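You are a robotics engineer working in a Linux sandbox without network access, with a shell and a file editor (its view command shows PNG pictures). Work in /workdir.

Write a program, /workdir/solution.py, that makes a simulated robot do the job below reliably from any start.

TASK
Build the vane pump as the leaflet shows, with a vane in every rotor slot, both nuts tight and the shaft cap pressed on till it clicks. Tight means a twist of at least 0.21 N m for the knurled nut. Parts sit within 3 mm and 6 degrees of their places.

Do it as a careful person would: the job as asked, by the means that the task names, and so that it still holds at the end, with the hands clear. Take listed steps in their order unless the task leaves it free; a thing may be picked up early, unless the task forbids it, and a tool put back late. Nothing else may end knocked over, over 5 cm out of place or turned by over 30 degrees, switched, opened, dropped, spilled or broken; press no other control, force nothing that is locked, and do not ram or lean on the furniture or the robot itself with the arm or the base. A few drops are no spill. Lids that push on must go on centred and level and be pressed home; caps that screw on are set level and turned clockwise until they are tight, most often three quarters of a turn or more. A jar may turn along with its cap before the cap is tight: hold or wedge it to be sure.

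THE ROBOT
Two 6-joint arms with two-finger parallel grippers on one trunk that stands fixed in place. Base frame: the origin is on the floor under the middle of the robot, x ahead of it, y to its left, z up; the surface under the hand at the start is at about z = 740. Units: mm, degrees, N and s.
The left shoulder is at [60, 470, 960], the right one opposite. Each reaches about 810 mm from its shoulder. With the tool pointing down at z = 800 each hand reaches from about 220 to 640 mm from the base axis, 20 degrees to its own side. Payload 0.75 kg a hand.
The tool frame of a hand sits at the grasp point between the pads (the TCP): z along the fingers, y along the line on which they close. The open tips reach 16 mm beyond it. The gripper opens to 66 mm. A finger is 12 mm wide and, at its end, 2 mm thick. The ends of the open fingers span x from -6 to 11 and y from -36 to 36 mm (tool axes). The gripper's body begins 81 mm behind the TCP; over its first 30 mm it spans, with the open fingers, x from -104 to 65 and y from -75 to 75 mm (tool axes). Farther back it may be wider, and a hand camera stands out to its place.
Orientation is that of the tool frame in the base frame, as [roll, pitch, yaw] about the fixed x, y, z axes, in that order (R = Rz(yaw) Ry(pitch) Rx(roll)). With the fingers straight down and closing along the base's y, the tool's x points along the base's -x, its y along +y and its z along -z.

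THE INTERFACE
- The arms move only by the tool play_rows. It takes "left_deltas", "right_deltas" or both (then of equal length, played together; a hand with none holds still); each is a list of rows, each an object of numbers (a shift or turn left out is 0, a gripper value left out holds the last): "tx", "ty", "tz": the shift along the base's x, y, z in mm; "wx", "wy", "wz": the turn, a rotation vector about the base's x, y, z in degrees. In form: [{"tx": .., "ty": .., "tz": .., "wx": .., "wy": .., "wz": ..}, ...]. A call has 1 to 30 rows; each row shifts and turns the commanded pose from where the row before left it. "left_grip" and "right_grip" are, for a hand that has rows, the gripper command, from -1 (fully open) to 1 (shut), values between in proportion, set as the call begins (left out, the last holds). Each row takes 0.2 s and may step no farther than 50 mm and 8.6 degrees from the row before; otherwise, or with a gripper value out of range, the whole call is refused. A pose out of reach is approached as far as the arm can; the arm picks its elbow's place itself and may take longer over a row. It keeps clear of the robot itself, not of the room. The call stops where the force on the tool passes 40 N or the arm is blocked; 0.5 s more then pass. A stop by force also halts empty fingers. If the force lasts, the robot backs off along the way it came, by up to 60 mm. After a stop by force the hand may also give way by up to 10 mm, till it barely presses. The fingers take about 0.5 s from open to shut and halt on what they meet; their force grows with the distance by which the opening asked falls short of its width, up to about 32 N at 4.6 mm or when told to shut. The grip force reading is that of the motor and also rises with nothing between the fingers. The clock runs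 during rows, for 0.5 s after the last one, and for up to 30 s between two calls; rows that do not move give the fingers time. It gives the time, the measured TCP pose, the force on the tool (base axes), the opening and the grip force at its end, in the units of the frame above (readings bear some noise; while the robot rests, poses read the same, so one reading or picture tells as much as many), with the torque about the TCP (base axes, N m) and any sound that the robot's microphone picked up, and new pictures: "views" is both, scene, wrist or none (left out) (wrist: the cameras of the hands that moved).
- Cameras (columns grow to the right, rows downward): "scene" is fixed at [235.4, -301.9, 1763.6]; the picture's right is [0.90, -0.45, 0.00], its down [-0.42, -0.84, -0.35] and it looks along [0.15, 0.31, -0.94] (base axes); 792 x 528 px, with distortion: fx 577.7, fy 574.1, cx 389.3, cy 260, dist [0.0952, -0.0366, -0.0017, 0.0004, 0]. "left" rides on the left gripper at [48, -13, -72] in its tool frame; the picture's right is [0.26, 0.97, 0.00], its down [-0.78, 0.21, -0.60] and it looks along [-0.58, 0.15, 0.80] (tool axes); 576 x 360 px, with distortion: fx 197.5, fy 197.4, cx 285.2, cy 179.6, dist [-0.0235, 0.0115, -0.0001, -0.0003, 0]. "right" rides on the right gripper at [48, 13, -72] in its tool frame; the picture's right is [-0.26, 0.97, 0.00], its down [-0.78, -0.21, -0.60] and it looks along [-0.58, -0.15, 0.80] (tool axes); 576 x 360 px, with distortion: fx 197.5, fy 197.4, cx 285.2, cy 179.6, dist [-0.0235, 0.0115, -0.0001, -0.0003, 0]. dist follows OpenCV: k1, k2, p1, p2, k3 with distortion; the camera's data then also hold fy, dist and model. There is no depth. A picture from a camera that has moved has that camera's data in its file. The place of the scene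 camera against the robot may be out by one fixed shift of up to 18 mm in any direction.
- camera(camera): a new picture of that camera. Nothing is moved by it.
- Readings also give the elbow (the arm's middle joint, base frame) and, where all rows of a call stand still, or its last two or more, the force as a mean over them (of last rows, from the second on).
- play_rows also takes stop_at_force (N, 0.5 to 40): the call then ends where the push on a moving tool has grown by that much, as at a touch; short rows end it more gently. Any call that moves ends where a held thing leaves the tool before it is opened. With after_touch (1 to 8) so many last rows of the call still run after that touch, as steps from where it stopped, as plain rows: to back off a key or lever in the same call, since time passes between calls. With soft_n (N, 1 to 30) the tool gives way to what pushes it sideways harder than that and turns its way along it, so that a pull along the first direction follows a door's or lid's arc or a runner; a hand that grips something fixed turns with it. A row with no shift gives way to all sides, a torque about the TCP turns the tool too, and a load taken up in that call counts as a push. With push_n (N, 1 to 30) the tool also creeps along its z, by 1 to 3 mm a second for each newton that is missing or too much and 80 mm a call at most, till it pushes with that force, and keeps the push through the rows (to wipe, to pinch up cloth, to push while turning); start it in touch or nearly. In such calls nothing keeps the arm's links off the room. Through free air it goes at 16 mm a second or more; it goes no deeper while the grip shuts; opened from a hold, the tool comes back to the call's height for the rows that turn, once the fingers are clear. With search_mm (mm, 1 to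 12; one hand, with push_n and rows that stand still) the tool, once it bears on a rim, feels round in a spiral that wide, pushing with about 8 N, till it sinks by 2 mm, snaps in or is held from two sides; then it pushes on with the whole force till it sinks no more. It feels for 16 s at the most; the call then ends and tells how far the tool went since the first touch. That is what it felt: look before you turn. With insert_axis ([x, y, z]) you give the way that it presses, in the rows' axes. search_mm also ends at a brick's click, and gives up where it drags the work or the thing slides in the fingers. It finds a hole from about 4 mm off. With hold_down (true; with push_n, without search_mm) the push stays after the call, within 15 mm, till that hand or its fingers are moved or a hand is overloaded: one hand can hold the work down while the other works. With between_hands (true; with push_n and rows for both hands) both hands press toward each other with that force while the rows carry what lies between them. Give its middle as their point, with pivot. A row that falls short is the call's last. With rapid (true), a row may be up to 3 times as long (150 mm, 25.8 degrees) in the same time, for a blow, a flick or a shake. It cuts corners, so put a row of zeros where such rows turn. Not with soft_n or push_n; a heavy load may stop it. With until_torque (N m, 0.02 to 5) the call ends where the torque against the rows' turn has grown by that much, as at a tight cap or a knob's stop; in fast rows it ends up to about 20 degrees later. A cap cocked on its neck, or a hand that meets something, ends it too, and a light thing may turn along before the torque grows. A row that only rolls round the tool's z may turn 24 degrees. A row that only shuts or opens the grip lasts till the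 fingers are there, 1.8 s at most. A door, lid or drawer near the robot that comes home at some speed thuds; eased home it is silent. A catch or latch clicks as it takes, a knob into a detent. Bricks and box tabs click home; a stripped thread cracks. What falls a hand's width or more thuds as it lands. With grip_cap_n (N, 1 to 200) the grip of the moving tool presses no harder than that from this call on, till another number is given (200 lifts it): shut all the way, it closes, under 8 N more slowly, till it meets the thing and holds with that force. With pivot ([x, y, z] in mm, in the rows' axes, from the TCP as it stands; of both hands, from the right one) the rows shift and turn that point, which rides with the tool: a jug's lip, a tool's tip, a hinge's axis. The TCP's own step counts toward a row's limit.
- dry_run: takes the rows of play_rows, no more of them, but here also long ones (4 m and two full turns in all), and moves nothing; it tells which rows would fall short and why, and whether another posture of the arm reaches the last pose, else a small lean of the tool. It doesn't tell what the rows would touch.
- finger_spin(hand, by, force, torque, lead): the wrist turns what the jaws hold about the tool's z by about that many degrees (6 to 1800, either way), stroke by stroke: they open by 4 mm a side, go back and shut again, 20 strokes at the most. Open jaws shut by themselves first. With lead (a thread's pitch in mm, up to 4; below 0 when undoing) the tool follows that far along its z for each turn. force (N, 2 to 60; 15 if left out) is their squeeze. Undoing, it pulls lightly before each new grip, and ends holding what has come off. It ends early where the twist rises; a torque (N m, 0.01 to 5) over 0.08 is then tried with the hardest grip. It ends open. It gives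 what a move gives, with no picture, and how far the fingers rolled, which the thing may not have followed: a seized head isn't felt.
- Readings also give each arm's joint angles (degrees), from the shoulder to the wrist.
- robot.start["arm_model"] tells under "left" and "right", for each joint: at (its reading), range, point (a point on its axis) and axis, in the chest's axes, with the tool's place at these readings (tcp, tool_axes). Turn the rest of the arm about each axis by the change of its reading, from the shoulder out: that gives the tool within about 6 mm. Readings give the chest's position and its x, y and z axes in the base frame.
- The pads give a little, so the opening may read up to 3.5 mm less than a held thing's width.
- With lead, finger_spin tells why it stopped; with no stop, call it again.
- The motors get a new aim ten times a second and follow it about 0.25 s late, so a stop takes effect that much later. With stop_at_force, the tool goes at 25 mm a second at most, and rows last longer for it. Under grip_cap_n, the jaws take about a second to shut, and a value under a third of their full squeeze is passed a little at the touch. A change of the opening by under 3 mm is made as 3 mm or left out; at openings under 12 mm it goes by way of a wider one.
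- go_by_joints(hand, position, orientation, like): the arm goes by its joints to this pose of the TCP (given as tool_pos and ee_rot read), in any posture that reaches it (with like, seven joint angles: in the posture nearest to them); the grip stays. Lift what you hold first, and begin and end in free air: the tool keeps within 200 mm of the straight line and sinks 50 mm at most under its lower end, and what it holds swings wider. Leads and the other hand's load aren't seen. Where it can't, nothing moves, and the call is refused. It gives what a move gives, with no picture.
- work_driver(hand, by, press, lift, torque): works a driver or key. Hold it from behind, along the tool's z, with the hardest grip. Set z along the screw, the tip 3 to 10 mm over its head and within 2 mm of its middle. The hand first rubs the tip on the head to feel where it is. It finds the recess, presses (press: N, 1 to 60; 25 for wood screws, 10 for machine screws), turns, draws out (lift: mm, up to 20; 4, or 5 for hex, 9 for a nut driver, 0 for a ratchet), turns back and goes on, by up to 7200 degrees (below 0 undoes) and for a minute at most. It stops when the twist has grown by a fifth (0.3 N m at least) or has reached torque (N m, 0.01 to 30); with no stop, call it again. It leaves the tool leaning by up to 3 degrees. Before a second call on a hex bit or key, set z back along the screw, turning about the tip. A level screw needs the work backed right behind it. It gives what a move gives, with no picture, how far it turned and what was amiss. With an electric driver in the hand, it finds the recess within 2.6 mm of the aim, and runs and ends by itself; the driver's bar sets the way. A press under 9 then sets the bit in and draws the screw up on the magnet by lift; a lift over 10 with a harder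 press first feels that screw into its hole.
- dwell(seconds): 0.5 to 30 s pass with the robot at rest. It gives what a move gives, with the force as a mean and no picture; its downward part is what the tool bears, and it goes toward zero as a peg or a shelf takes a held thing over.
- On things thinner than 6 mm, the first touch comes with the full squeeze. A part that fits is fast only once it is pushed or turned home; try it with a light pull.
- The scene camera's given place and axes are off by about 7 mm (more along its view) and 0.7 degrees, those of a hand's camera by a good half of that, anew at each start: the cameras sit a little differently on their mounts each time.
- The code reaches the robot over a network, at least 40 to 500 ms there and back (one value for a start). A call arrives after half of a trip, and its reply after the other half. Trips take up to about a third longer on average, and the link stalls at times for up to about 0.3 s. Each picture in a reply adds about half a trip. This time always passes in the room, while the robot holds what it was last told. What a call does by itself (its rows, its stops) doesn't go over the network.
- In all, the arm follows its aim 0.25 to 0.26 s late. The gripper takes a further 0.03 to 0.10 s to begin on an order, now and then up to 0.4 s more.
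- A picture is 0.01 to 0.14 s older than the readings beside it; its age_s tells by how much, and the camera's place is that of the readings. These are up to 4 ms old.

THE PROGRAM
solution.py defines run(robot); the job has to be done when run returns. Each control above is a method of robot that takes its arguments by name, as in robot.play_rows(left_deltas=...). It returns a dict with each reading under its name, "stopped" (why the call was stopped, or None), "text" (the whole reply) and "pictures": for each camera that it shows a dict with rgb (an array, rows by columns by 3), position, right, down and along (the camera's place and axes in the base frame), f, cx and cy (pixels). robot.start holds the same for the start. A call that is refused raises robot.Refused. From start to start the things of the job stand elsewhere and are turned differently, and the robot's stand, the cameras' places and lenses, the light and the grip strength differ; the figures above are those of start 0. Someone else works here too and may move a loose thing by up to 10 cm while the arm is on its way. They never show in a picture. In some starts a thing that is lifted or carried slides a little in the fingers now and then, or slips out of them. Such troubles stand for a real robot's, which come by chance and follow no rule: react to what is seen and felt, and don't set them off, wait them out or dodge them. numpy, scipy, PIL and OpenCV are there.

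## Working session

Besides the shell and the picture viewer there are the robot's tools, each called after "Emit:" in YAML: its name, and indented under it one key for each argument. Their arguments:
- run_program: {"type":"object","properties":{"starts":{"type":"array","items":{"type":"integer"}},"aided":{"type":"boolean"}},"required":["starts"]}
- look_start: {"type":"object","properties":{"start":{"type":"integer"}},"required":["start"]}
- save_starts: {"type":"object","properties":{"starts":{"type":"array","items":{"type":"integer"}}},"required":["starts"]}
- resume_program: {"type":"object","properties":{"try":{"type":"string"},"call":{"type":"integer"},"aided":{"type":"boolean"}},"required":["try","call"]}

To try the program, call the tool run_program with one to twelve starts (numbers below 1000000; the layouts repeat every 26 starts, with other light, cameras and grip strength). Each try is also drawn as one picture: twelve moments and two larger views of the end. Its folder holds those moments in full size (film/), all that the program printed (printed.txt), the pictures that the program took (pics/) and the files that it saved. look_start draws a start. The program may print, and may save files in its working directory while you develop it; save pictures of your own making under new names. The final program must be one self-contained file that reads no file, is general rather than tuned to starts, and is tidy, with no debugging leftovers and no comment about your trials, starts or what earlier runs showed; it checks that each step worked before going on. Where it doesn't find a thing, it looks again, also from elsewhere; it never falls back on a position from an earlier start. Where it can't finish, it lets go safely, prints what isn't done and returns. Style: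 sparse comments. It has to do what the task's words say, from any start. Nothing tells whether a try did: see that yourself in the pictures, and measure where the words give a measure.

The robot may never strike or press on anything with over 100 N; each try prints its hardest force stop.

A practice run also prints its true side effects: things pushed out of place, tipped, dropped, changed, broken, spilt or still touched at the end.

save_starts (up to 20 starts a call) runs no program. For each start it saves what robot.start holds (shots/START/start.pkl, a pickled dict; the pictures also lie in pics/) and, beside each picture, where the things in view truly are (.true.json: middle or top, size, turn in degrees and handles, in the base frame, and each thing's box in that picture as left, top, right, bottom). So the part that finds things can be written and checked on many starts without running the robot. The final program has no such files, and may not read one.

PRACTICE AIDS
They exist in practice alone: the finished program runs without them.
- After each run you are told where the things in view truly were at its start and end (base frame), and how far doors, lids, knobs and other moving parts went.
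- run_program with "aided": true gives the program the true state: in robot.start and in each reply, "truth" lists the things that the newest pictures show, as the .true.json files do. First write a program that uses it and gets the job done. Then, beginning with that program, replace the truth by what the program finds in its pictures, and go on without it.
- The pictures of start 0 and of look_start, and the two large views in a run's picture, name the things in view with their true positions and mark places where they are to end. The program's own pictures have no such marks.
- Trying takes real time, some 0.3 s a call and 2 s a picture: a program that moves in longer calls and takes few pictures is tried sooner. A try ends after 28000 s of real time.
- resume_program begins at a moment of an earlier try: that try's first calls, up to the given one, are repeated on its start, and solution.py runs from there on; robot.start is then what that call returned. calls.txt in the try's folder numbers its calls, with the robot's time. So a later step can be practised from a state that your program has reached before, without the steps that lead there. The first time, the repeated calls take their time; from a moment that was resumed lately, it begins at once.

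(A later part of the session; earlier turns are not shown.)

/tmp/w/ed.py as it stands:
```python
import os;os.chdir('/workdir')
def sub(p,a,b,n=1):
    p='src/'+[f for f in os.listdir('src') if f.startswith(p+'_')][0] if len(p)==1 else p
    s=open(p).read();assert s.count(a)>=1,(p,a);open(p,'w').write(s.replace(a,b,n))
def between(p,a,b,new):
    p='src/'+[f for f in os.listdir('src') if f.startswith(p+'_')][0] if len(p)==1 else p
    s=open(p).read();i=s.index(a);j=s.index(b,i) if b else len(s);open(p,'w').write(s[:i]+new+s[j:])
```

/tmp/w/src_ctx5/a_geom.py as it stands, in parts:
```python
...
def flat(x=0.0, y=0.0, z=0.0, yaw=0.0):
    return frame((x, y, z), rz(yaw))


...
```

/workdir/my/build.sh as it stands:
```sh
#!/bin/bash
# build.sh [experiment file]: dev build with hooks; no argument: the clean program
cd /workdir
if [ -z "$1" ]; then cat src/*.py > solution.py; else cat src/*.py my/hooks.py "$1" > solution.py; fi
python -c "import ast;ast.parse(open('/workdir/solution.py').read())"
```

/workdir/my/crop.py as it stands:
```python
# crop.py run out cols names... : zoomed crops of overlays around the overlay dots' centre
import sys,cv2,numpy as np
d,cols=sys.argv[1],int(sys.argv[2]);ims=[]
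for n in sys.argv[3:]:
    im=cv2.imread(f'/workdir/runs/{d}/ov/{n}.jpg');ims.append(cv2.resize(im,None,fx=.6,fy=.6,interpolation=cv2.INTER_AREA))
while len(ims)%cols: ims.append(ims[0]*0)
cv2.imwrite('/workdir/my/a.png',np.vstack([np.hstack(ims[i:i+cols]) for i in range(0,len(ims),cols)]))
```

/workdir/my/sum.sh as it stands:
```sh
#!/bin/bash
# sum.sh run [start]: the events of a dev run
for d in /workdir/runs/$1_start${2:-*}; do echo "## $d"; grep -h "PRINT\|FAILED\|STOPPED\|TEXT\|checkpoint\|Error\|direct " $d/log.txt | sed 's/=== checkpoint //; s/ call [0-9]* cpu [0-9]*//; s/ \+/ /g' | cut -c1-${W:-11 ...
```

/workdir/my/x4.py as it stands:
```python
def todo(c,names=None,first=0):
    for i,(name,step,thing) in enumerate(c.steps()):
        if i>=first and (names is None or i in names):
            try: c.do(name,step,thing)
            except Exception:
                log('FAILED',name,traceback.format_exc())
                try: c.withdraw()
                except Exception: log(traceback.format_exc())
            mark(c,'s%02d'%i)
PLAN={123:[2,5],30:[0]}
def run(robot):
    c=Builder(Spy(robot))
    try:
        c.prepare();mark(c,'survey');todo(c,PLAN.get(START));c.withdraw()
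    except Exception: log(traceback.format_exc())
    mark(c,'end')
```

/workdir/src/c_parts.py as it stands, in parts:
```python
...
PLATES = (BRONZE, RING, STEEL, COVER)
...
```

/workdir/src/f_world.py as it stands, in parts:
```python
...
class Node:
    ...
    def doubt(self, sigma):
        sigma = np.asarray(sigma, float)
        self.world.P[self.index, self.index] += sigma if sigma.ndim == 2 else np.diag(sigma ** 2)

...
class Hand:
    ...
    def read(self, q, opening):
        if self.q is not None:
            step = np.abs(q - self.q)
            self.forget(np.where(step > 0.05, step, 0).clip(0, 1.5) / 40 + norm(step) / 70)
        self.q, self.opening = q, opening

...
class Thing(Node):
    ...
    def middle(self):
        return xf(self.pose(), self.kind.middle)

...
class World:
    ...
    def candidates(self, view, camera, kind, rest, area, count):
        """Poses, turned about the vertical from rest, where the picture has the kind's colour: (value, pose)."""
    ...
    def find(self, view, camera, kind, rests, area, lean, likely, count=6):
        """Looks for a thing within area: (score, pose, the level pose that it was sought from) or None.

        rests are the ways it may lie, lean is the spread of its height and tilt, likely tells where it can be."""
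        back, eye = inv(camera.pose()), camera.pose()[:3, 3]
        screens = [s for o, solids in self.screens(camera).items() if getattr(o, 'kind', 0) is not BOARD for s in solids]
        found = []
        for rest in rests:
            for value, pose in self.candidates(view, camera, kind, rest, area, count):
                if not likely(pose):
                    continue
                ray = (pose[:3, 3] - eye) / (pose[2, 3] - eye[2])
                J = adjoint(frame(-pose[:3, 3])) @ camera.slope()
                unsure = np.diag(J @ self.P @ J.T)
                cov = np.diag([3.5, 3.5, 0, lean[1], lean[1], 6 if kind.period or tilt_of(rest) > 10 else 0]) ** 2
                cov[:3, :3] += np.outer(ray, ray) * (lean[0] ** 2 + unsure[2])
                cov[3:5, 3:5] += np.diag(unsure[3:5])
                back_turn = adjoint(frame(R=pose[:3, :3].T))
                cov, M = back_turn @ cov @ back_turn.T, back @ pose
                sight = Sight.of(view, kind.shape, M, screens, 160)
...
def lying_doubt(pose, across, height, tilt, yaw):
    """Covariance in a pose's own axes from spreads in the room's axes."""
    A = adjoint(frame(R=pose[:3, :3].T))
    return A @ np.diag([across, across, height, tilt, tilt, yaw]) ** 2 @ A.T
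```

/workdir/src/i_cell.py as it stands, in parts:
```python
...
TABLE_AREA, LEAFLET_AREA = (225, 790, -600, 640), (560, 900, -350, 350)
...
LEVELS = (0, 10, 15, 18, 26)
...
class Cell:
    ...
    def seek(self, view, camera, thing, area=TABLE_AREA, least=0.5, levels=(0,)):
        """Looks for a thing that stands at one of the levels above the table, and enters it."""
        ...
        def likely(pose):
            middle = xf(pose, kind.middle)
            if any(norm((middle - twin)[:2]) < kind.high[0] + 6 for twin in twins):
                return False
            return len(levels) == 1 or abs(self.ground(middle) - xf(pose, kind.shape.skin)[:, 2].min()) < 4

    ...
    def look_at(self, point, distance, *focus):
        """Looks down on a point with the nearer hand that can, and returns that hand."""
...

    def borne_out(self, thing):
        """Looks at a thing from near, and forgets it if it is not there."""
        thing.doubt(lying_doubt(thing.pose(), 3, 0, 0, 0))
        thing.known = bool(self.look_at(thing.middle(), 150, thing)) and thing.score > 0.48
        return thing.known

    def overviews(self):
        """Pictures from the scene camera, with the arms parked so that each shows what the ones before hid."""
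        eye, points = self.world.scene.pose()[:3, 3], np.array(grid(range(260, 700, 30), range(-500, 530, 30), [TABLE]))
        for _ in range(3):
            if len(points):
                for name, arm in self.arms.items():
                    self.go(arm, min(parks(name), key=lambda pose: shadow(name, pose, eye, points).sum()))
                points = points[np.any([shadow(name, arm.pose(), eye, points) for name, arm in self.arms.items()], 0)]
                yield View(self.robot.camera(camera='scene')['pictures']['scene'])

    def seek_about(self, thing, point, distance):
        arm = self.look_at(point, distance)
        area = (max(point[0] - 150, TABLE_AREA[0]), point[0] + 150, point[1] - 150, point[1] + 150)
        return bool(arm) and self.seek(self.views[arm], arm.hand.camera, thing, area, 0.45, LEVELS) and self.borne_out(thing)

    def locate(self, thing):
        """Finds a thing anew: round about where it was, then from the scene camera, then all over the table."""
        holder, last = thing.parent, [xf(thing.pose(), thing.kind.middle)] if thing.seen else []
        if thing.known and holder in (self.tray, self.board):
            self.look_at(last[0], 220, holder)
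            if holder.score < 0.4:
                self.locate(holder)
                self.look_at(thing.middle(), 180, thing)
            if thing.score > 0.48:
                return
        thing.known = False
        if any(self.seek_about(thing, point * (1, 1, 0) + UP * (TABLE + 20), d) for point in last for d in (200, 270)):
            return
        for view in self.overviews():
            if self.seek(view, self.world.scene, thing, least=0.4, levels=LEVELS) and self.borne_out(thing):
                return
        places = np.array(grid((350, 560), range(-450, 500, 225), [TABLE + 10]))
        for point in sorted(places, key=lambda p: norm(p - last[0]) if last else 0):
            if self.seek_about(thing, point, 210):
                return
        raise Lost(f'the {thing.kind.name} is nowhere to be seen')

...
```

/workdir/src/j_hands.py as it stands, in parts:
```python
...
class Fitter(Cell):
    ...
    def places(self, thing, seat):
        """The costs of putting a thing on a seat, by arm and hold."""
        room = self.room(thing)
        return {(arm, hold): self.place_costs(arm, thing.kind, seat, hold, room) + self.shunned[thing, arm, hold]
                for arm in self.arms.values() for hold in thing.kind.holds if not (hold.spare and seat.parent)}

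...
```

```bash
cd /workdir; my/sum.sh 029; grep -n "checkpoint s02" -A150 runs/029_start123/log.txt | cut -d- -f2- | cut -c1-130
```

```text
## /workdir/runs/029_start123
 52 survey; 52 direct 1 detour 1.3; 128 s02; 220 direct 5 detour 5.2; 320 s05; 332 end;
## /workdir/runs/029_start30
 37 survey; 95 s00; 105 end;
65: 128.2 === checkpoint s02 call 65 cpu 22
 136.6  mv l 30  [230 640 1020] miss [1.2 1.4 4.5] 1.7 Fz 1
 139.7  mv r 11  [250 -170 1060] miss [1.5 -1 0.8] 0.3 Fz -3
 145.5  mv l 22  [561 78 861] miss [-3.2 -3.5 -3.5] 0.5 Fz 0
 146.4 look 21 l[0.3 0.9 -0.5] ring:0.00/0
 152.1  mv l 22  [230 640 1020] miss [0.3 0.9 2.2] 0.7 Fz 1
 158.8  mv r 29  [230 -640 1020] miss [0.6 -0.2 0.1] 0.4 Fz 2
 164.6  mv l 22  [561 78 862] miss [-3.8 -1.2 -3] 0.6 Fz -0
 165.5 look 22 l[0.2 0.7 -0.5] ring:0.00/0
 171.2  mv l 22  [230 640 1020] miss [1.4 3 1] 0.6 Fz 2
 172.3  mv r 1  [230 -640 1020] miss [1 -0.5 -1.6] 0.2 Fz -3
 178.1  mv l 22  [557 73 860] miss [-3.8 -2 -2.4] 0.4 Fz 0
 178.9 look 23 l[0.3 0.5 -0.2] ring:0.00/0
 182.3  mv r 11  [318 -483 915] miss [-0.2 0.2 2.6] 0.1 Fz 1
 183.1 look 24 r[0 0 0] 
 186.0  mv r 9  [318 -306 898] miss [-1.1 -2.6 -2.1] 0.7 Fz 4
 186.9 look 25 r[0 0 0] 
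 189.8  mv r 8  [340 -86 898] miss [0.2 0.4 0] 0.4 Fz -0
 190.6 look 26 r[0 0 0] 
 194.2  mv l 12  [363 225 921] miss [4.7 -2.3 0.2] 0.7 Fz -1
 195.1 look 27 l[2.5 0.8 1.2] 
 198.2  mv l 10  [363 443 881] miss [3.2 0.3 1.1] 0.4 Fz 0
 199.3 look 28 l[0 0 0] 
 202.9  mv r 13  [574 -447 881] miss [0.5 -3.6 2.1] 0.2 Fz -1
 203.8 look 29 r[0 0 0] 
 205.9  mv r 5  [561 -271 915] miss [-0.9 0.6 -6.1] 0.7 Fz -4
 206.8 look 30 r[-1.1 3.1 2.2] 
 209.8  mv r 8  [541 -58 867] miss [-1.9 0.9 4.9] 0.5 Fz 2
 210.6 look 31 r[2.4 -4.2 -1.8] 
 215.7  mv r 18  [300 -400 1000] miss [0.7 -0.5 1.1] 0.2 Fz 1
 219.8  mv l 15  [548 77 858] miss [0.2 -0.6 1] 0.2 Fz 0
 220.7 look 32 l[0.4 -2.5 -0.9] ring:0.71/189
 220.7 direct 5.7 detour 5.2
 227.9  mv l 26  [526 52 809] miss [1.5 1.6 -2.7] 0.4 Fz -6
 228.8 look 33 l[-1.1 -0.9 -0.6] ring:0.75/192
 231.0  mv l 4  [556 36 789] miss [0 -1.3 0.7] 0.6 Fz 3
 231.9 look 34 l[0.4 0.1 0.1] ring:0.67/254
 233.4  mv l 2  [556 35 786] miss [-0.6 -0.3 -1.6] 0.4 Fz 2
 234.9  mv l 3 c [555 32 771] miss [3.1 0.7 0.4] 0.7 Fz 4
 235.8 look 35 l[-0.1 -0.1 0.2] ring:0.73/112
 237.1  mv l 1 c [555 32 769] miss [0.9 -0.9 2.1] 0.6 Fz 2
 238.0  mv l 1 c [555 32 770] miss [0.1 0.4 -0.5] 0.2 Fz 2
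 239.7  grip l 0 -> 59.5 [-0.3 -0.3 -0.5]
 240.6 look 36 l[0 -0.1 0.1] ring:0.67/111 held [16.1 0.3 16.5] t10.4 inB [-84.8 72.8 -54.6 70.2]
 242.9  mv l 6  [579 8 809] miss [0.9 3 -7.2] 0.3 Fz -1
 243.8 look 37 l[0 0 0] ring:0.77/110 held [15.9 0.2 16.9] t10.7 inB [-63.3 98.5 -21.3 71.1]
 253.8  mv l 28  [425 243 867] miss [0.6 -1 -4.5] 0.3 Fz -9
 273.4  mv l 46  [485 -48 912] miss [0.1 2.6 -3.2] 0.4 Fz -4
 274.2 look 38 l[-1 0.4 0.5] body:0.67/74 ring:0.56/110 held [16 0.1 17.4] t0.2 inB [-2.9 -0.4 86.1 -0.5]
 277.8  mv r 11  [465 -114 1005] miss [-1.7 -1.7 -0.7] 0.4 Fz -2
 278.6 look 39 l[-0.1 0.3 0.1] r[0 -1.3 0.6] body:0.63/202 ring:0.65/258 held [16.5 0.3 17.8] t1.4 inB [-2 0.4 85.3 -0.1]
 280.3  mv l 2  [484 -48 896] miss [-0.1 2.5 -2.9] 0.4 Fz -3
 281.1 look 40 l[0.8 -0.2 -0.3] r[-0.2 0 -0.2] body:0.67/199 ring:0.71/253 held [16.8 0.3 18] t1.1 inB [-2.6 0.3 67.8 0.4]
 282.6  mv l 2  [484 -47 890] miss [0.6 1 -1.9] 0.2 Fz -3
 283.5 look 41 l[0.3 0 -0.1] r[-0.2 -0.1 -0.1] body:0.69/190 ring:0.71/254 held [16.8 0.3 18.2] t0.6 inB [-1 0.7 62.8 -0.3]
 284.9  mv l 1  [484 -47 889] miss [0.2 0.1 -0.5] 0.3 Fz -3
 285.8 look 42 l[0.2 -0.1 0.1] r[-0.2 -0.1 0] body:0.67/197 ring:0.72/254 held [16.8 0.3 18.3] t1.0 inB [-0.1 0.3 64.1 -0.8]
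 289.1  mv l 7 c [484 -47 884] miss [-0.4 0.4 -3] 0.5 Fz -4
 289.9 look 43 l[0.5 0.3 -0.7] r[0 -0.2 -0.2] body:0.72/176 ring:0.74/253 held [16.8 0.2 18.7] t1.8 inB [-0.4 -0.4 55.8 -0.2]
 289.9    off [-0.4 -0.4 47.8 -0.9 -1.2 -0.2]
 292.8  mv l 7 c [484 -47 871] miss [-0.1 -0.5 0.8] 0.5 Fz -1
 293.6 look 44 l[0.1 -0.1 0.1] r[0 0 0] body:0.72/167 ring:0.73/255 held [16.9 0.3 18.3] t0.8 inB [0.3 0.1 47 -0.6]
 293.6    off [0.3 0.1 39 0.6 1.1 -0.6]
 296.3  mv l 7 c [484 -47 867] miss [0 0.1 -0.5] 0.2 Fz -4
 297.1 look 45 l[0.1 0.2 -0.3] r[0 0 0.1] body:0.69/164 ring:0.75/252 held [16.9 0.2 18.3] t0.5 inB [-0.2 -0.3 41.3 -0.1]
 297.1    off [-0.2 -0.3 33.3 -0.2 0 -0.1]
 299.8  mv l 7 c [484 -47 862] miss [0 -0.5 -0.2] 0.4 Fz -2
 300.7 look 46 l[0.1 0.2 0.3] r[-0.1 -0.1 -0.1] body:0.71/175 ring:0.74/252 held [16.8 0.2 18.2] t0.6 inB [0.6 0.3 37.1 0]
 300.7    off [0.6 0.3 29.1 0.2 -0.2 0]
 303.3  mv l 7 c [484 -47 857] miss [0.3 -0.3 -1] 0.3 Fz -3
 304.2 look 47 l[0 -0.1 0] r[-0.1 0 0.1] body:0.63/185 ring:0.75/245 held [16.8 0.2 18.2] t0.6 inB [0.4 0.4 31 -0.1]
 304.2    off [0.4 0.4 23 0.3 -0.2 -0.1]
 306.8  mv l 7 c [484 -47 851] miss [0.1 -0.1 0.1] 0.2 Fz -1
 307.6 look 48 l[-0.2 -0.1 -0.3] r[0.1 -0.1 0] body:0.64/203 ring:0.73/246 held [16.8 0.3 18.2] t0.5 inB [0.4 0.2 26.1 -0.2]
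 307.6    off [0.4 0.2 18.1 0.4 0 -0.2]
 310.3  mv l 7 c [484 -47 846] miss [0.3 -0.5 0.4] 0.5 Fz -2
 311.2 look 49 l[0 0 0.1] r[-0.1 0 0] body:0.59/212 ring:0.74/246 held [16.6 0.3 18.1] t0.8 inB [0.5 0.5 22.2 -0.2]
 311.2    off [0.5 0.5 14.2 0.6 -0.2 -0.2]
 313.6  mv l 7 c [484 -47 833] miss [0.2 -0.1 0.2] 0.4 Fz -1
 314.5 look 50 l[0.6 0.5 0.5] r[-0.1 0 0] body:0.56/242 ring:0.72/244 held [17 0.4 18.4] t0.2 inB [-0.2 0.7 8.5 -0.2]
 314.5    off [-0.2 0.7 0.5 0.3 0.3 -0.2]
 317.2  grip l 65 -> 65.3 [0.5 -0.3 0.7]
 319.1  mv l 5  [485 -47 873] miss [-0.2 0.8 -2] 0.2 Fz -5
 320.0 look 51 l[-0.2 0.4 0.5] r[0 0 0] body:0.64/204 ring:0.68/336
 320.0    seated [0 0.3 0.6 0.2 0.2 -0.4] 0.68 TRUE [480 -50 821] yaw 90 tilt 0
 320.0 === checkpoint s05 call 146 cpu 36
 322.5  grip l 73.3 -> 65.3 [0.1 -0.1 0.3]
 324.8  mv l 7 c [484 -47 903] miss [1.6 -1.3 0.3] 0.7 Fz -4
 329.4  mv l 19  [300 400 1000] miss [0.6 -2 4.5] 1.3 Fz 1
 332.5  mv r 11  [300 -400 1000] miss [0.3 0.9 -0.4] 0.2 Fz 0
 332.5 === checkpoint end call 151 cpu 36
```

```bash
cd /workdir; rm -f my/a.png; python my/crop.py 029_start123 2 021l 023l 031r 032l; ls runs/029_start123/pics | grep scene | grep png
```

```text
000_scene.png
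019_scene.png
023_scene.png
026_scene.png
087_scene.png
093_scene.png
099_scene.png
```

View /workdir/my/a.png

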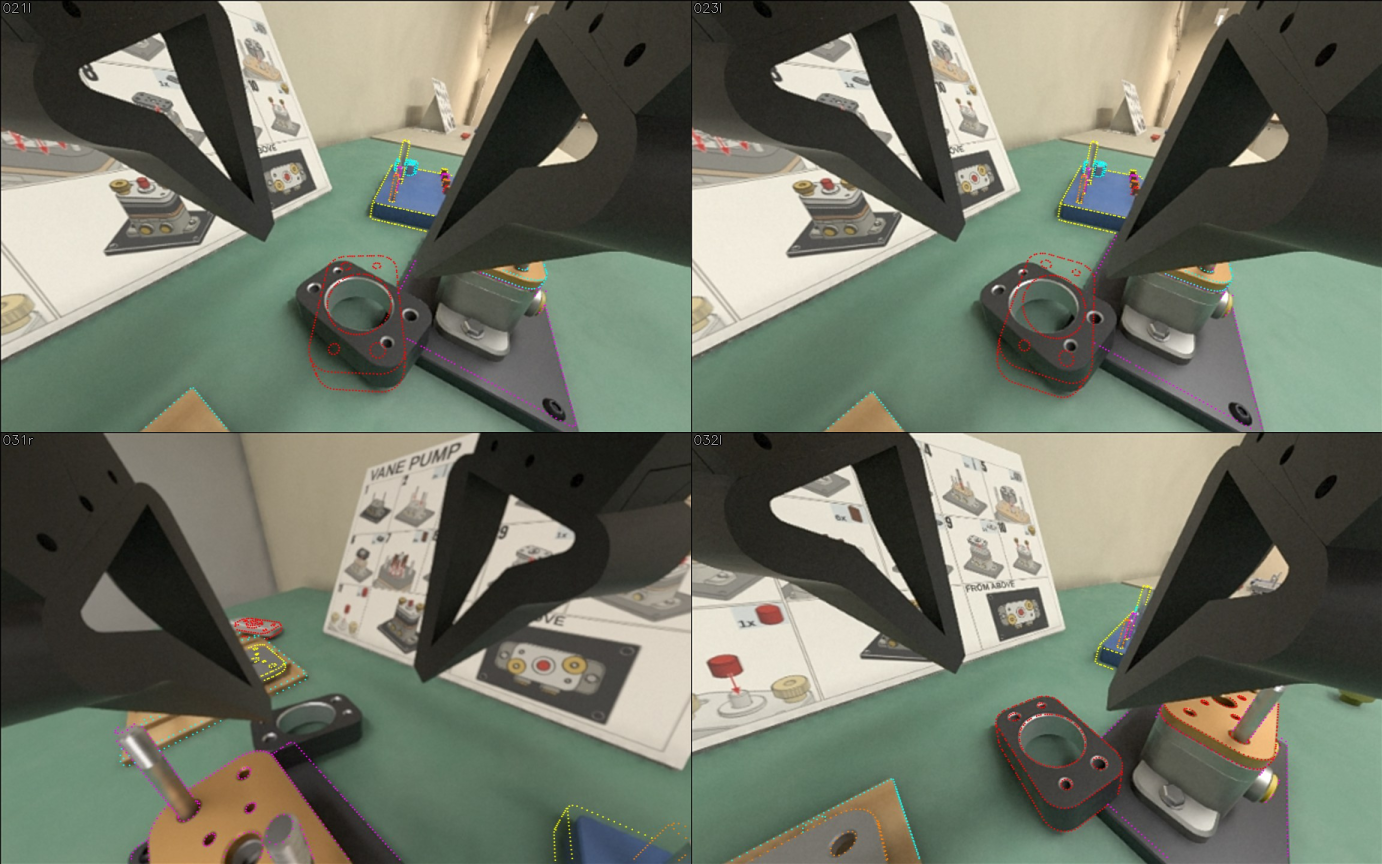

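```bash
cd /workdir; cat > /tmp/w/e4.py <<'E'
exec(open('/tmp/w/ed.py').read())
between('i',"    def borne_out(self","    def overviews(self",'''    def seek_near(self, arm, thing, point, reach, least):
        area = (max(point[0] - reach, TABLE_AREA[0]), point[0] + reach, point[1] - reach, point[1] + reach)
        return self.seek(self.views[arm], arm.hand.camera, thing, area, least, LEVELS)

    def borne_out(self, thing):
        """Looks at a thing from near, and forgets it if it is neither there nor close by."""
        point = thing.middle()
        thing.doubt(lying_doubt(thing.pose(), 3, 0, 0, 0))
        arm = self.look_at(point, 150, thing)
        thing.known = bool(arm) and (thing.score > 0.48 or self.seek_near(arm, thing, point, 70, 0.58))
        return thing.known

''')
between('i',"        area = (max(point[0] - 150","    def locate(self","""        return bool(arm) and self.seek_near(arm, thing, point, 150, 0.45) and self.borne_out(thing)

""")
sub('f',"""            for value, pose in self.candidates(view, camera, kind, rest, area, count):
                if not likely(pose):
                    continue
""","""            places = [(value, pose) for value, pose in self.candidates(view, camera, kind, rest, area, count) if likely(pose)]
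            if kind in PLATES:
                places += [(value, pose @ flat(yaw=yaw)) for value, pose in places[:2] for yaw in (45, 90, 135)]
            for value, pose in places:
""")
E
python /tmp/w/e4.py;  sed -i 's/^PLAN=.*/PLAN={}/' my/x4.py; my/build.sh my/x4.py
```

```text
(no output)
```

Emit:
run_program:
  starts: [117,121,28,39,108,111]
  aided: true

```text
start 117: the program ran to its end; ended at 2330 s after 1164 calls; force stops 1, the hardest at 40 N; side effects: none; picture: runs/030_start117/film.png
truly, at the start (base frame, mm): bronze wear plate middle [450.0, 275.0, 762.0], turned -76.0 degrees; cam ring middle [566.0, 87.0, 758.0], turned 50.0 degrees; steel port plate middle [551.0, 300.0, 762.0], turned -76.0 degrees; pump cover middle [407.0, 453.0, 761.0], turned 21.0 degrees; dowel pin middle [647.0, -139.0, 778.0], turned -95.0 degrees; dowel pin middle [643.0, -179.0, 778.0], turned -95.0 degrees; pump shaft middle [638.0, -229.0, 791.0], turned -95.0 degrees; slotted rotor middle [626.0, -298.0, 777.0], turned -95.0 degrees; pump vane middle [565.0, -132.0, 770.0], turned -5.0 degrees; pump vane middle [562.0, -168.0, 770.0], turned -5.0 degrees; pump vane middle [558.0, -203.0, 770.0], turned -5.0 degrees; pump vane middle [555.0, -239.0, 770.0], turned -5.0 degrees; pump vane middle [552.0, -275.0, 770.0], turned -5.0 degrees; pump vane middle [548.0, -311.0, 770.0], turned -5.0 degrees; knurled nut middle [491.0, -51.0, 752.0], turned 120.0 degrees; knurled nut middle [377.0, -294.0, 751.0], turned 90.0 degrees
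truly, at the end (base frame, mm): bronze wear plate middle [480.0, 50.0, 806.0], turned -90.0 degrees; cam ring middle [480.0, 50.0, 821.0], turned -90.0 degrees; steel port plate middle [480.0, 50.0, 836.0], turned -90.0 degrees; pump cover middle [480.0, 50.0, 849.0], turned 90.0 degrees; pump shaft middle [480.0, 50.0, 827.0], turned -90.0 degrees; knurled nut middle [467.0, 85.0, 865.0], turned 82.0 degrees; knurled nut middle [493.0, 15.0, 865.0], turned 35.0 degrees; shaft cap middle [480.0, 50.0, 872.0], turned -90.0 degrees; ribbed board middle [485.0, 351.0, 749.0], turned -76.0 degrees; pump parts holder middle [598.0, -225.0, 753.0], turned -95.0 degrees

start 121: the program ran to its end; ended at 2374 s after 1217 calls; force stops 0; side effects: none; picture: runs/030_start121/film.png
truly, at the start (base frame, mm): bronze wear plate middle [415.0, 189.0, 762.0], turned -84.0 degrees; cam ring middle [430.0, 47.0, 757.0], turned -46.0 degrees; steel port plate middle [519.0, 201.0, 762.0], turned -84.0 degrees; pump cover middle [504.0, 377.0, 763.0], turned -31.0 degrees; dowel pin middle [678.0, -151.0, 778.0], turned -116.0 degrees; dowel pin middle [661.0, -187.0, 778.0], turned -116.0 degrees; pump shaft middle [639.0, -232.0, 791.0], turned -116.0 degrees; slotted rotor middle [603.0, -293.0, 777.0], turned -116.0 degrees; pump vane middle [605.0, -115.0, 770.0], turned -26.0 degrees; pump vane middle [589.0, -148.0, 770.0], turned -26.0 degrees; pump vane middle [573.0, -180.0, 770.0], turned -26.0 degrees; pump vane middle [557.0, -212.0, 770.0], turned -26.0 degrees; pump vane middle [542.0, -245.0, 770.0], turned -26.0 degrees; pump vane middle [526.0, -277.0, 770.0], turned -26.0 degrees; knurled nut middle [368.0, -180.0, 751.0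], turned 18.0 degrees; knurled nut middle [312.0, -314.0, 751.0], turned 110.0 degrees
truly, at the end (base frame, mm): bronze wear plate middle [530.0, 0.0, 806.0], turned -90.0 degrees; cam ring middle [530.0, 0.0, 821.0], turned -90.0 degrees; steel port plate middle [530.0, 0.0, 836.0], turned -90.0 degrees; pump cover middle [530.0, 0.0, 849.0], turned -90.0 degrees; knurled nut middle [517.0, 35.0, 865.0], turned -56.0 degrees; knurled nut middle [543.0, -35.0, 865.0], turned 174.0 degrees; shaft cap middle [530.0, 0.0, 872.0], turned -45.0 degrees; ribbed board middle [460.0, 260.0, 749.0], turned -84.0 degrees; pump parts holder middle [603.0, -215.0, 753.0], turned -116.0 degrees

start 28: the program ran to its end; ended at 2444 s after 1113 calls; force stops 0; side effects: none; picture: runs/030_start28/film.png
truly, at the start (base frame, mm): bronze wear plate middle [429.0, 317.0, 762.0], turned -81.0 degrees; cam ring middle [564.0, 521.0, 759.0], turned 153.0 degrees; steel port plate middle [532.0, 334.0, 762.0], turned -81.0 degrees; pump cover middle [331.0, 256.0, 749.0], turned -138.0 degrees; dowel pin middle [645.0, -143.0, 778.0], turned -124.0 degrees; dowel pin middle [623.0, -176.0, 778.0], turned -124.0 degrees; pump shaft middle [595.0, -218.0, 791.0], turned -124.0 degrees; slotted rotor middle [551.0, -273.0, 777.0], turned -124.0 degrees; pump vane middle [577.0, -97.0, 770.0], turned -34.0 degrees; pump vane middle [557.0, -127.0, 770.0], turned -34.0 degrees; pump vane middle [537.0, -157.0, 770.0], turned -34.0 degrees; pump vane middle [517.0, -187.0, 770.0], turned -34.0 degrees; pump vane middle [497.0, -217.0, 770.0], turned -34.0 degrees; pump vane middle [477.0, -247.0, 770.0], turned -34.0 degrees; knurled nut middle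 [309.0, 3.0, 751.0], turned 109.0 degrees; knurled nut middle [273.0, 69.0, 751.0], turned 62.0 degrees
truly, at the end (base frame, mm): bronze wear plate middle [480.0, 100.0, 806.0], turned -90.0 degrees; cam ring middle [480.0, 100.0, 821.0], turned 90.0 degrees; steel port plate middle [480.0, 100.0, 836.0], turned -90.0 degrees; pump cover middle [480.0, 100.0, 849.0], turned 90.0 degrees; dowel pin middle [354.0, -4.0, 743.0], turned -63.0 degrees; pump shaft middle [466.0, -29.0, 747.0], turned -64.0 degrees; knurled nut middle [467.0, 135.0, 865.0], turned 178.0 degrees; knurled nut middle [493.0, 65.0, 865.0], turned 108.0 degrees; shaft cap middle [476.0, 99.0, 867.0], turned -136.0 degrees; ribbed board middle [470.0, 390.0, 749.0], turned -81.0 degrees; pump parts holder middle [562.0, -196.0, 753.0], turned -124.0 degrees

start 39: the program ran to its end; ended at 2218 s after 1123 calls; force stops 0; side effects: none; picture: runs/030_start39/film.png
truly, at the start (base frame, mm): bronze wear plate middle [450.0, 275.0, 762.0], turned -76.0 degrees; cam ring middle [566.0, 87.0, 758.0], turned 50.0 degrees; steel port plate middle [551.0, 301.0, 762.0], turned -76.0 degrees; pump cover middle [407.0, 453.0, 761.0], turned 21.0 degrees; dowel pin middle [647.0, -139.0, 778.0], turned -95.0 degrees; dowel pin middle [643.0, -179.0, 778.0], turned -95.0 degrees; pump shaft middle [638.0, -229.0, 791.0], turned -95.0 degrees; slotted rotor middle [626.0, -298.0, 777.0], turned -95.0 degrees; pump vane middle [565.0, -132.0, 770.0], turned -5.0 degrees; pump vane middle [562.0, -167.0, 770.0], turned -5.0 degrees; pump vane middle [558.0, -203.0, 770.0], turned -5.0 degrees; pump vane middle [555.0, -239.0, 770.0], turned -5.0 degrees; pump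 vane middle [552.0, -275.0, 770.0], turned -5.0 degrees; pump vane middle [548.0, -311.0, 770.0], turned -5.0 degrees; knurled nut middle [377.0, -294.0, 751.0], turned 90.0 degrees; shaft cap middle [247.0, -26.0, 748.0], turned -43.0 degrees
truly, at the end (base frame, mm): bronze wear plate middle [480.0, 50.0, 806.0], turned -90.0 degrees; cam ring middle [480.0, 50.0, 821.0], turned 90.0 degrees; steel port plate middle [480.0, 50.0, 836.0], turned -90.0 degrees; pump cover middle [480.0, 50.0, 849.0], turned -90.0 degrees; dowel pin middle [493.0, 85.0, 818.0], turned -68.0 degrees; knurled nut middle [467.0, 85.0, 865.0], turned 90.0 degrees; knurled nut middle [493.0, 15.0, 865.0], turned 27.0 degrees; shaft cap middle [480.0, 50.0, 872.0], turned -52.0 degrees; ribbed board middle [485.0, 351.0, 749.0], turned -76.0 degrees; pump parts holder middle [599.0, -225.0, 753.0], turned -95.0 degrees

start 108: the program ran to its end; ended at 1811 s after 782 calls; force stops 0; side effects: wear plate is still touched; picture: runs/030_start108/film.png
truly, at the start (base frame, mm): bronze wear plate middle [516.0, 200.0, 762.0], turned -97.0 degrees; cam ring middle [407.0, 116.0, 751.0], turned 24.0 degrees; steel port plate middle [620.0, 188.0, 762.0], turned -97.0 degrees; pump cover middle [658.0, 386.0, 758.0], turned -159.0 degrees; dowel pin middle [604.0, -185.0, 778.0], turned -89.0 degrees; dowel pin middle [605.0, -225.0, 778.0], turned -89.0 degrees; pump shaft middle [605.0, -275.0, 791.0], turned -89.0 degrees; slotted rotor middle [600.0, -345.0, 777.0], turned -89.0 degrees; pump vane middle [522.0, -186.0, 770.0], turned 1.0 degrees; pump vane middle [523.0, -222.0, 770.0], turned 1.0 degrees; pump vane middle [523.0, -258.0, 770.0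], turned 1.0 degrees; pump vane middle [524.0, -294.0, 770.0], turned 1.0 degrees; pump vane middle [524.0, -330.0, 770.0], turned 1.0 degrees; knurled nut middle [385.0, -79.0, 751.0], turned -137.0 degrees; knurled nut middle [509.0, 69.0, 751.0], turned 136.0 degrees; shaft cap middle [457.0, -441.0, 748.0], turned -106.0 degrees
truly, at the end (base frame, mm): bronze wear plate middle [531.0, -48.0, 904.0], turned -88.0 degrees; cam ring middle [407.0, 116.0, 751.0], turned 24.0 degrees; steel port plate middle [620.0, 188.0, 762.0], turned -97.0 degrees; pump cover middle [658.0, 386.0, 758.0], turned -159.0 degrees; dowel pin middle [589.0, 91.0, 743.0], turned -44.0 degrees; pump shaft middle [281.0, 4.0, 787.0], turned -42.0 degrees; slotted rotor middle [277.0, 168.0, 751.0], turned 2.0 degrees; pump vane middle [268.0, 152.0, 751.0], turned 61.0 degrees; pump vane middle [365.0, -317.0, 751.0], turned -120.0 degrees; pump vane middle [257.0, -135.0, 742.0], turned -83.0 degrees; pump vane middle [524.0, -331.0, 770.0], turned 1.0 degrees; pump vane middle [525.0, -367.0, 770.0], turned 1.0 degrees; knurled nut middle [385.0, -79.0, 751.0], turned -137.0 degrees; knurled nut middle [509.0, 69.0, 751.0], turned 136.0 degrees; shaft cap middle [538.0, -408.0, 748.0], turned -101.0 degrees; leaflet middle [773.0, -165.0, 873.0], turned -88.0 degrees

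start 111: the program ran to its end; ended at 3889 s after 1556 calls; force stops 1, the hardest at 42 N; side effects: none; picture: runs/030_start111/film.png
truly, at the start (base frame, mm): bronze wear plate middle [511.0, 165.0, 762.0], turned -66.0 degrees; cam ring middle [397.0, 318.0, 760.0], turned -135.0 degrees; steel port plate middle [606.0, 208.0, 762.0], turned -66.0 degrees; pump cover middle [334.0, 138.0, 749.0], turned 91.0 degrees; dowel pin middle [635.0, -181.0, 778.0], turned -102.0 degrees; dowel pin middle [627.0, -220.0, 778.0], turned -102.0 degrees; pump shaft middle [617.0, -269.0, 791.0], turned -102.0 degrees; slotted rotor middle [597.0, -337.0, 777.0], turned -102.0 degrees; pump vane middle [555.0, -165.0, 770.0], turned -12.0 degrees; pump vane middle [548.0, -200.0, 770.0], turned -12.0 degrees; pump vane middle [540.0, -235.0, 770.0], turned -12.0 degrees; pump vane middle [533.0, -271.0, 770.0], turned -12.0 degrees; pump vane middle [526.0, -306.0, 770.0], turned -12.0 degrees; pump vane middle [519.0, -341.0, 770.0], turned -12.0 degrees; knurled nut middle [306.0, -218.0, 751.0], turned 46.0 degrees; knurled nut middle [298.0, -382.0, 751.0], turned 74.0 degrees
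truly, at the end (base frame, mm): bronze wear plate middle [480.0, -50.0, 806.0], turned -90.0 degrees; cam ring middle [480.0, -50.0, 821.0], turned -90.0 degrees; steel port plate middle [480.0, -50.0, 836.0], turned -90.0 degrees; pump cover middle [480.0, -50.0, 849.0], turned 90.0 degrees; pump shaft middle [480.0, -50.0, 827.0], turned -92.0 degrees; knurled nut middle [493.0, -85.0, 865.0], turned 126.0 degrees; knurled nut middle [467.0, -15.0, 865.0], turned 157.0 degrees; shaft cap middle [480.0, -50.0, 872.0], turned 51.0 degrees; ribbed board middle [532.0, 246.0, 749.0], turned -66.0 degrees; pump parts holder middle [577.0, -262.0, 753.0], turned -101.0 degrees
```

```bash
cd /workdir; my/sum.sh 030
```

```text
## /workdir/runs/030_start108
 38 survey; 93 s00; 140 PRINT fitting dowel pin 2: the dowel pin is not on its seat; 156 PRINT fitting dowel pin 2: the dowel pin is not where it was; 226 FAILED fitting dowel pin 2 Traceback (most recent call last):; 236 s01; 236 direct 2 detour 1.7; 495 PRINT fitting the bronze plate: the bronze plate does not go in; 507 PRINT fitting the bronze plate: the left hand finds no clear way; 515 PRINT fitting the bronze plate: the left hand finds no clear way; 523 PRINT fitting the bronze plate: the left hand finds no clear way; 531 PRINT fitting the bronze plate: the left hand finds no clear way; 539 PRINT fitting the bronze plate: the left hand finds no clear way; 539 FAILED fitting the bronze plate Traceback (most recent call last):; 547 PRINT the left hand finds no clear way; 551 s02; 571 PRINT fitting the shaft: the right hand finds no clear way; 581 PRINT fitting the shaft: the left hand finds no clear way; 591 PRINT fitting the shaft: the left hand finds no clear way; 599 PRINT fitting the shaft: the left hand finds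 no clear way; 607 PRINT fitting the shaft: the left hand finds no clear way; 615 PRINT fitting the shaft: the left hand finds no clear way; 615 FAILED fitting the shaft Traceback (most recent call last):; 622 PRINT the left hand finds no clear way; 646 s03; 667 PRINT fitting the rotor: the right hand finds no clear way; 676 PRINT fitting the rotor: the left hand finds no clear way; 685 PRINT fitting the rotor: the left hand finds no clear way; 693 PRINT fitting the rotor: the left hand finds no clear way; 702 PRINT fitting the rotor: the left hand finds no clear way; 710 PRINT fitting the rotor: the left hand finds no clear way; 710 FAILED fitting the rotor Traceback (most recent call last):; 719 PRINT the left hand finds no clear way; 746 s04; 746 PRINT fitting the cam ring: the right hand finds no clear way; 753 PRINT fitting the cam ring: the left hand finds no clear way; 762 PRINT fitting the cam ring: the left hand finds no clear way; 771 PRINT fitting the cam ring: the left hand finds no clear way; 780 PRINT fitting the cam ring: the left hand finds no clear way; 788 PRINT fitting the cam ring: the left hand finds no clear way; 788 FAILED fitting the cam ring Traceback (most recent call last):; 797 PRINT the left hand finds no clear way; 804 s05; 847 PRINT fitting vane 1: the right hand finds no clear way; 857 PRINT fitting vane 1: the left hand finds no clear way; 865 PRINT fitting vane 1: the left hand finds no clear way; 874 PRINT fitting vane 1: the left hand finds no clear way; 882 PRINT fitting vane 1: the left hand finds no clear way; 891 PRINT fitting vane 1: the left hand finds no clear way; 891 FAILED fitting vane 1 Traceback (most recent call last):; 899 PRINT the left hand finds no clear way; 924 s06; 992 s07;1023 PRINT fitting vane 3: the right hand finds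 no clear way;1033 PRINT fitting vane 3: the left hand finds no clear way;1042 PRINT fitting vane 3: the left hand finds no clear way;1051 PRINT fitting vane 3: the left hand finds no clear way;1059 PRINT fitting vane 3: the left hand finds no clear way;1068 PRINT fitting vane 3: the left hand finds no clear way;1068 FAILED fitting vane 3 Traceback (most recent call last):;1076 PRINT the left hand finds no clear way;1101 s08;1126 PRINT fitting vane 4: the right hand finds no clear way;1137 PRINT fitting vane 4: the left hand finds no clear way;1146 PRINT fitting vane 4: the left hand finds no clear way;1154 PRINT fitting vane 4: the left hand finds no clear way;1164 PRINT fitting vane 4: the left hand finds no clear way;1172 PRINT fitting vane 4: the left hand finds no clear way;1172 FAILED fitting vane 4 Traceback (most recent call last):;1182 PRINT the left hand finds no clear way;1206 s09;1266 PRINT fitting vane 5: the fingers missed the vane;1275 PRINT fitting vane 5: the left hand finds no clear way;1283 PRINT fitting vane 5: the left hand finds no clear way;1291 PRINT fitting vane 5: the left hand finds no clear way;1300 PRINT fitting vane 5: the left hand finds no clear way;1308 PRINT fitting vane 5: the left hand finds no clear way;1308 FAILED fitting vane 5 Traceback (most recent call last):;1317 PRINT the left hand finds no clear way;1321 s10;1378 PRINT fitting vane 6: the fingers missed the vane;1387 PRINT fitting vane 6: the left hand finds no clear way;1396 PRINT fitting vane 6: the left hand finds no clear way;1405 PRINT fitting vane 6: the left hand finds no clear way;1414 PRINT fitting vane 6: the left hand finds no clear way;1422 PRINT fitting vane 6: the left hand finds no clear way;1422 FAILED fitting vane 6 Traceback (most recent call last):;1430 PRINT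 the left hand finds no clear way;1434 s11;1441 s12;1441 direct 2 detour 2.5;1450 PRINT fitting the steel plate: the left hand finds no clear way;1457 PRINT fitting the steel plate: the left hand finds no clear way;1466 PRINT fitting the steel plate: the left hand finds no clear way;1475 PRINT fitting the steel plate: the left hand finds no clear way;1484 PRINT fitting the steel plate: the left hand finds no clear way;1492 PRINT fitting the steel plate: the left hand finds no clear way;1492 FAILED fitting the steel plate Traceback (most recent call last):;1501 PRINT the left hand finds no clear way;1505 s13;1515 PRINT fitting the cover: the right hand finds no clear way;1526 PRINT fitting the cover: the left hand finds no clear way;1534 PRINT fitting the cover: the left hand finds no clear way;1542 PRINT fitting the cover: the left hand finds no clear way;1550 PRINT fitting the cover: the left hand finds no clear way;1558 PRINT fitting the cover: the left hand finds no clear way;1558 FAILED fitting the cover Traceback (most recent call last):;1566 PRINT the left hand finds no clear way;1570 s14;1625 PRINT tightening nut 1: the fingers missed the nut;1633 PRINT tightening nut 1: the left hand finds no clear way;1641 PRINT tightening nut 1: the left hand finds no clear way;1650 PRINT tightening nut 1: the left hand finds no clear way;1658 PRINT tightening nut 1: the left hand finds no clear way;1666 PRINT tightening nut 1: the left hand finds no clear way;1666 FAILED tightening nut 1 Traceback (most recent call last):;1674 PRINT the left hand finds no clear way;1680 s15;1684 PRINT tightening nut 2: the left hand finds no clear way;1691 PRINT tightening nut 2: the left hand finds no clear way;1699 PRINT tightening nut 2: the left hand finds no clear way;1708 PRINT tightening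 nut 2: the left hand finds no clear way;1716 PRINT tightening nut 2: the left hand finds no clear way;1724 PRINT tightening nut 2: the left hand finds no clear way;1724 FAILED tightening nut 2 Traceback (most recent call last):;1732 PRINT the left hand finds no clear way;1736 s16;1744 PRINT pressing the cap on: the cap is not where it was;1752 PRINT pressing the cap on: the left hand finds no clear way;1760 PRINT pressing the cap on: the left hand finds no clear way;1769 PRINT pressing the cap on: the left hand finds no clear way;1777 PRINT pressing the cap on: the left hand finds no clear way;1785 PRINT pressing the cap on: the left hand finds no clear way;1785 FAILED pressing the cap on Traceback (most recent call last):;1794 PRINT the left hand finds no clear way;1801 s17;1806 PRINT the left hand finds no clear way;1811 end;
## /workdir/runs/030_start111
 51 survey; 119 s00; 168 s01; 168 direct 1 detour 1.3; 264 s02; 345 s03; 435 s04; 441 direct 3 detour 1.5; 659 s05; 659 direct 1 detour 1.4; 743 s06; 743 direct 2 detour 1.4; 814 s07; 890 s08; 951 s09; 997 direct 2 detour 2.4;1109 PRINT fitting vane 5: the vane is not on its seat;1188 FAILED fitting vane 5 Traceback (most recent call last):;1198 s10;1270 s11;1270 s12;1270 direct 1 detour 1.6;1521 s13;1608 s14;1897 s15;2186 STOPPED play_rows stopped in row 16 (left hand): the held thing left the tool; the commanded pose is no;2186 TEXT stopped in row 16 (left hand): the held thing left the tool; the commanded pose is now the measure;2187 PRINT tightening nut 2: the fingers have lost the nut;2682 PRINT tightening nut 2: the nut is not tight;2718 STOPPED play_rows stopped in row 15 (left hand): the held thing left the tool; the commanded pose is no;2718 TEXT stopped in row 15 (left hand): the held thing left the tool; the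 commanded pose is now the measure;2719 PRINT tightening nut 2: the fingers have lost the nut;2750 STOPPED play_rows stopped in row 13 (left hand): the force on the tool passed its limit at 42 N (the re;2751 PRINT tightening nut 2: the fingers have lost the nut;3246 PRINT tightening nut 2: the nut is not tight;3739 PRINT tightening nut 2: the nut is not tight;3739 FAILED tightening nut 2 Traceback (most recent call last):;3747 s16;3808 STOPPED play_rows stopped in row 2 (right hand): the held thing left the tool; the commanded pose is no;3808 TEXT heard: snap;3808 TEXT stopped in row 2 (right hand): the held thing left the tool; the commanded pose is now the measure;3809 PRINT pressing the cap on: the cap has slipped from the fingers;3879 FAILED pressing the cap on Traceback (most recent call last):;3886 s17;3888 end;
## /workdir/runs/030_start117
 42 survey; 109 s00; 156 s01; 238 s02; 321 s03; 401 s04; 412 direct inf detour 4.3; 548 s05; 548 direct 1 detour 0.2; 680 s06; 680 direct 2 detour 1.9; 744 s07; 744 direct 1 detour 1.6; 804 s08; 804 direct 4 detour 0.8; 911 s09; 983 s10; 983 direct inf detour 1.3;1085 s11;1115 s12;1194 s13;1259 s14;1636 s15;1919 STOPPED play_rows stopped in row 19 (left hand): the force on the tool passed its limit at 40 N (the re;1920 PRINT tightening nut 2: the fingers have lost the nut;1998 s16;2226 PRINT pressing the cap on: the cap does not go in;2313 TEXT heard: snap;2319 s17;2330 end;
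## /workdir/runs/030_start121
 39 survey; 106 s00; 160 s01; 160 direct 1 detour 2.0; 266 s02; 345 s03; 406 s04; 412 direct 3 detour 2.5; 629 s05; 629 direct 2 detour 2.4; 703 s06; 703 direct 1 detour 0.3; 806 s07; 806 direct 1 detour 1.6; 867 s08; 920 s09; 959 direct inf detour 2.3;1072 s10;1072 direct inf detour 1.4;1190 s11;1216 s12;1216 direct 1 detour 2.1;1325 s13;1394 s14;1765 s15;2191 s16;2353 TEXT heard: snap;2359 s17;2374 end;
## /workdir/runs/030_start28
 43 survey; 111 s00; 170 PRINT fitting dowel pin 2: the dowel pin is not on its seat; 233 PRINT fitting dowel pin 2: the dowel pin is not where it was; 326 PRINT fitting dowel pin 2: the right hand cannot reach where it has to go; 386 PRINT fitting dowel pin 2: the dowel pin is not where it was; 454 FAILED fitting dowel pin 2 Traceback (most recent call last):; 460 s01; 560 s02; 572 PRINT fitting the shaft: the shaft is not where it was; 644 FAILED fitting the shaft Traceback (most recent call last):; 651 s03; 732 s04; 875 s05; 979 s06; 979 direct 1 detour 0.4;1107 s07;1192 s08;1192 direct 1 detour 0.3;1310 s09;1387 s10;1387 direct 3 detour 0.2;1488 s11;1491 s12;1515 STOPPED play_rows stopped in row 9 (left hand): the held thing left the tool; the commanded pose is now;1515 TEXT heard: thud;1515 TEXT stopped in row 9 (left hand): the held thing left the tool; the commanded pose is now the measured;1516 PRINT fitting the steel plate: the left hand was held up on its way;1604 s13;1694 s14;1996 s15;2276 s16;2363 PRINT pressing the cap on: the cap is not on its seat;2432 FAILED pressing the cap on Traceback (most recent call last):;2441 s17;2444 end;
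## /workdir/runs/030_start39
 41 survey; 103 s00; 147 s01; 228 s02; 296 s03; 373 s04; 387 direct inf detour 3.9; 442 PRINT fitting the cam ring: the cam ring is not where it was; 576 s05; 576 direct 1 detour 0.2; 700 s06; 700 direct 2 detour 1.9; 763 s07; 763 direct 1 detour 1.6; 825 s08; 825 direct 5 detour 1.0;1051 PRINT fitting vane 4: the vane does not go in;1137 s09;1210 s10;1210 direct inf detour 1.3;1305 s11;1305 s12;1382 s13;1451 s14;1822 s15;2108 s16;2198 TEXT heard: snap;2205 s17;2217 end;
```

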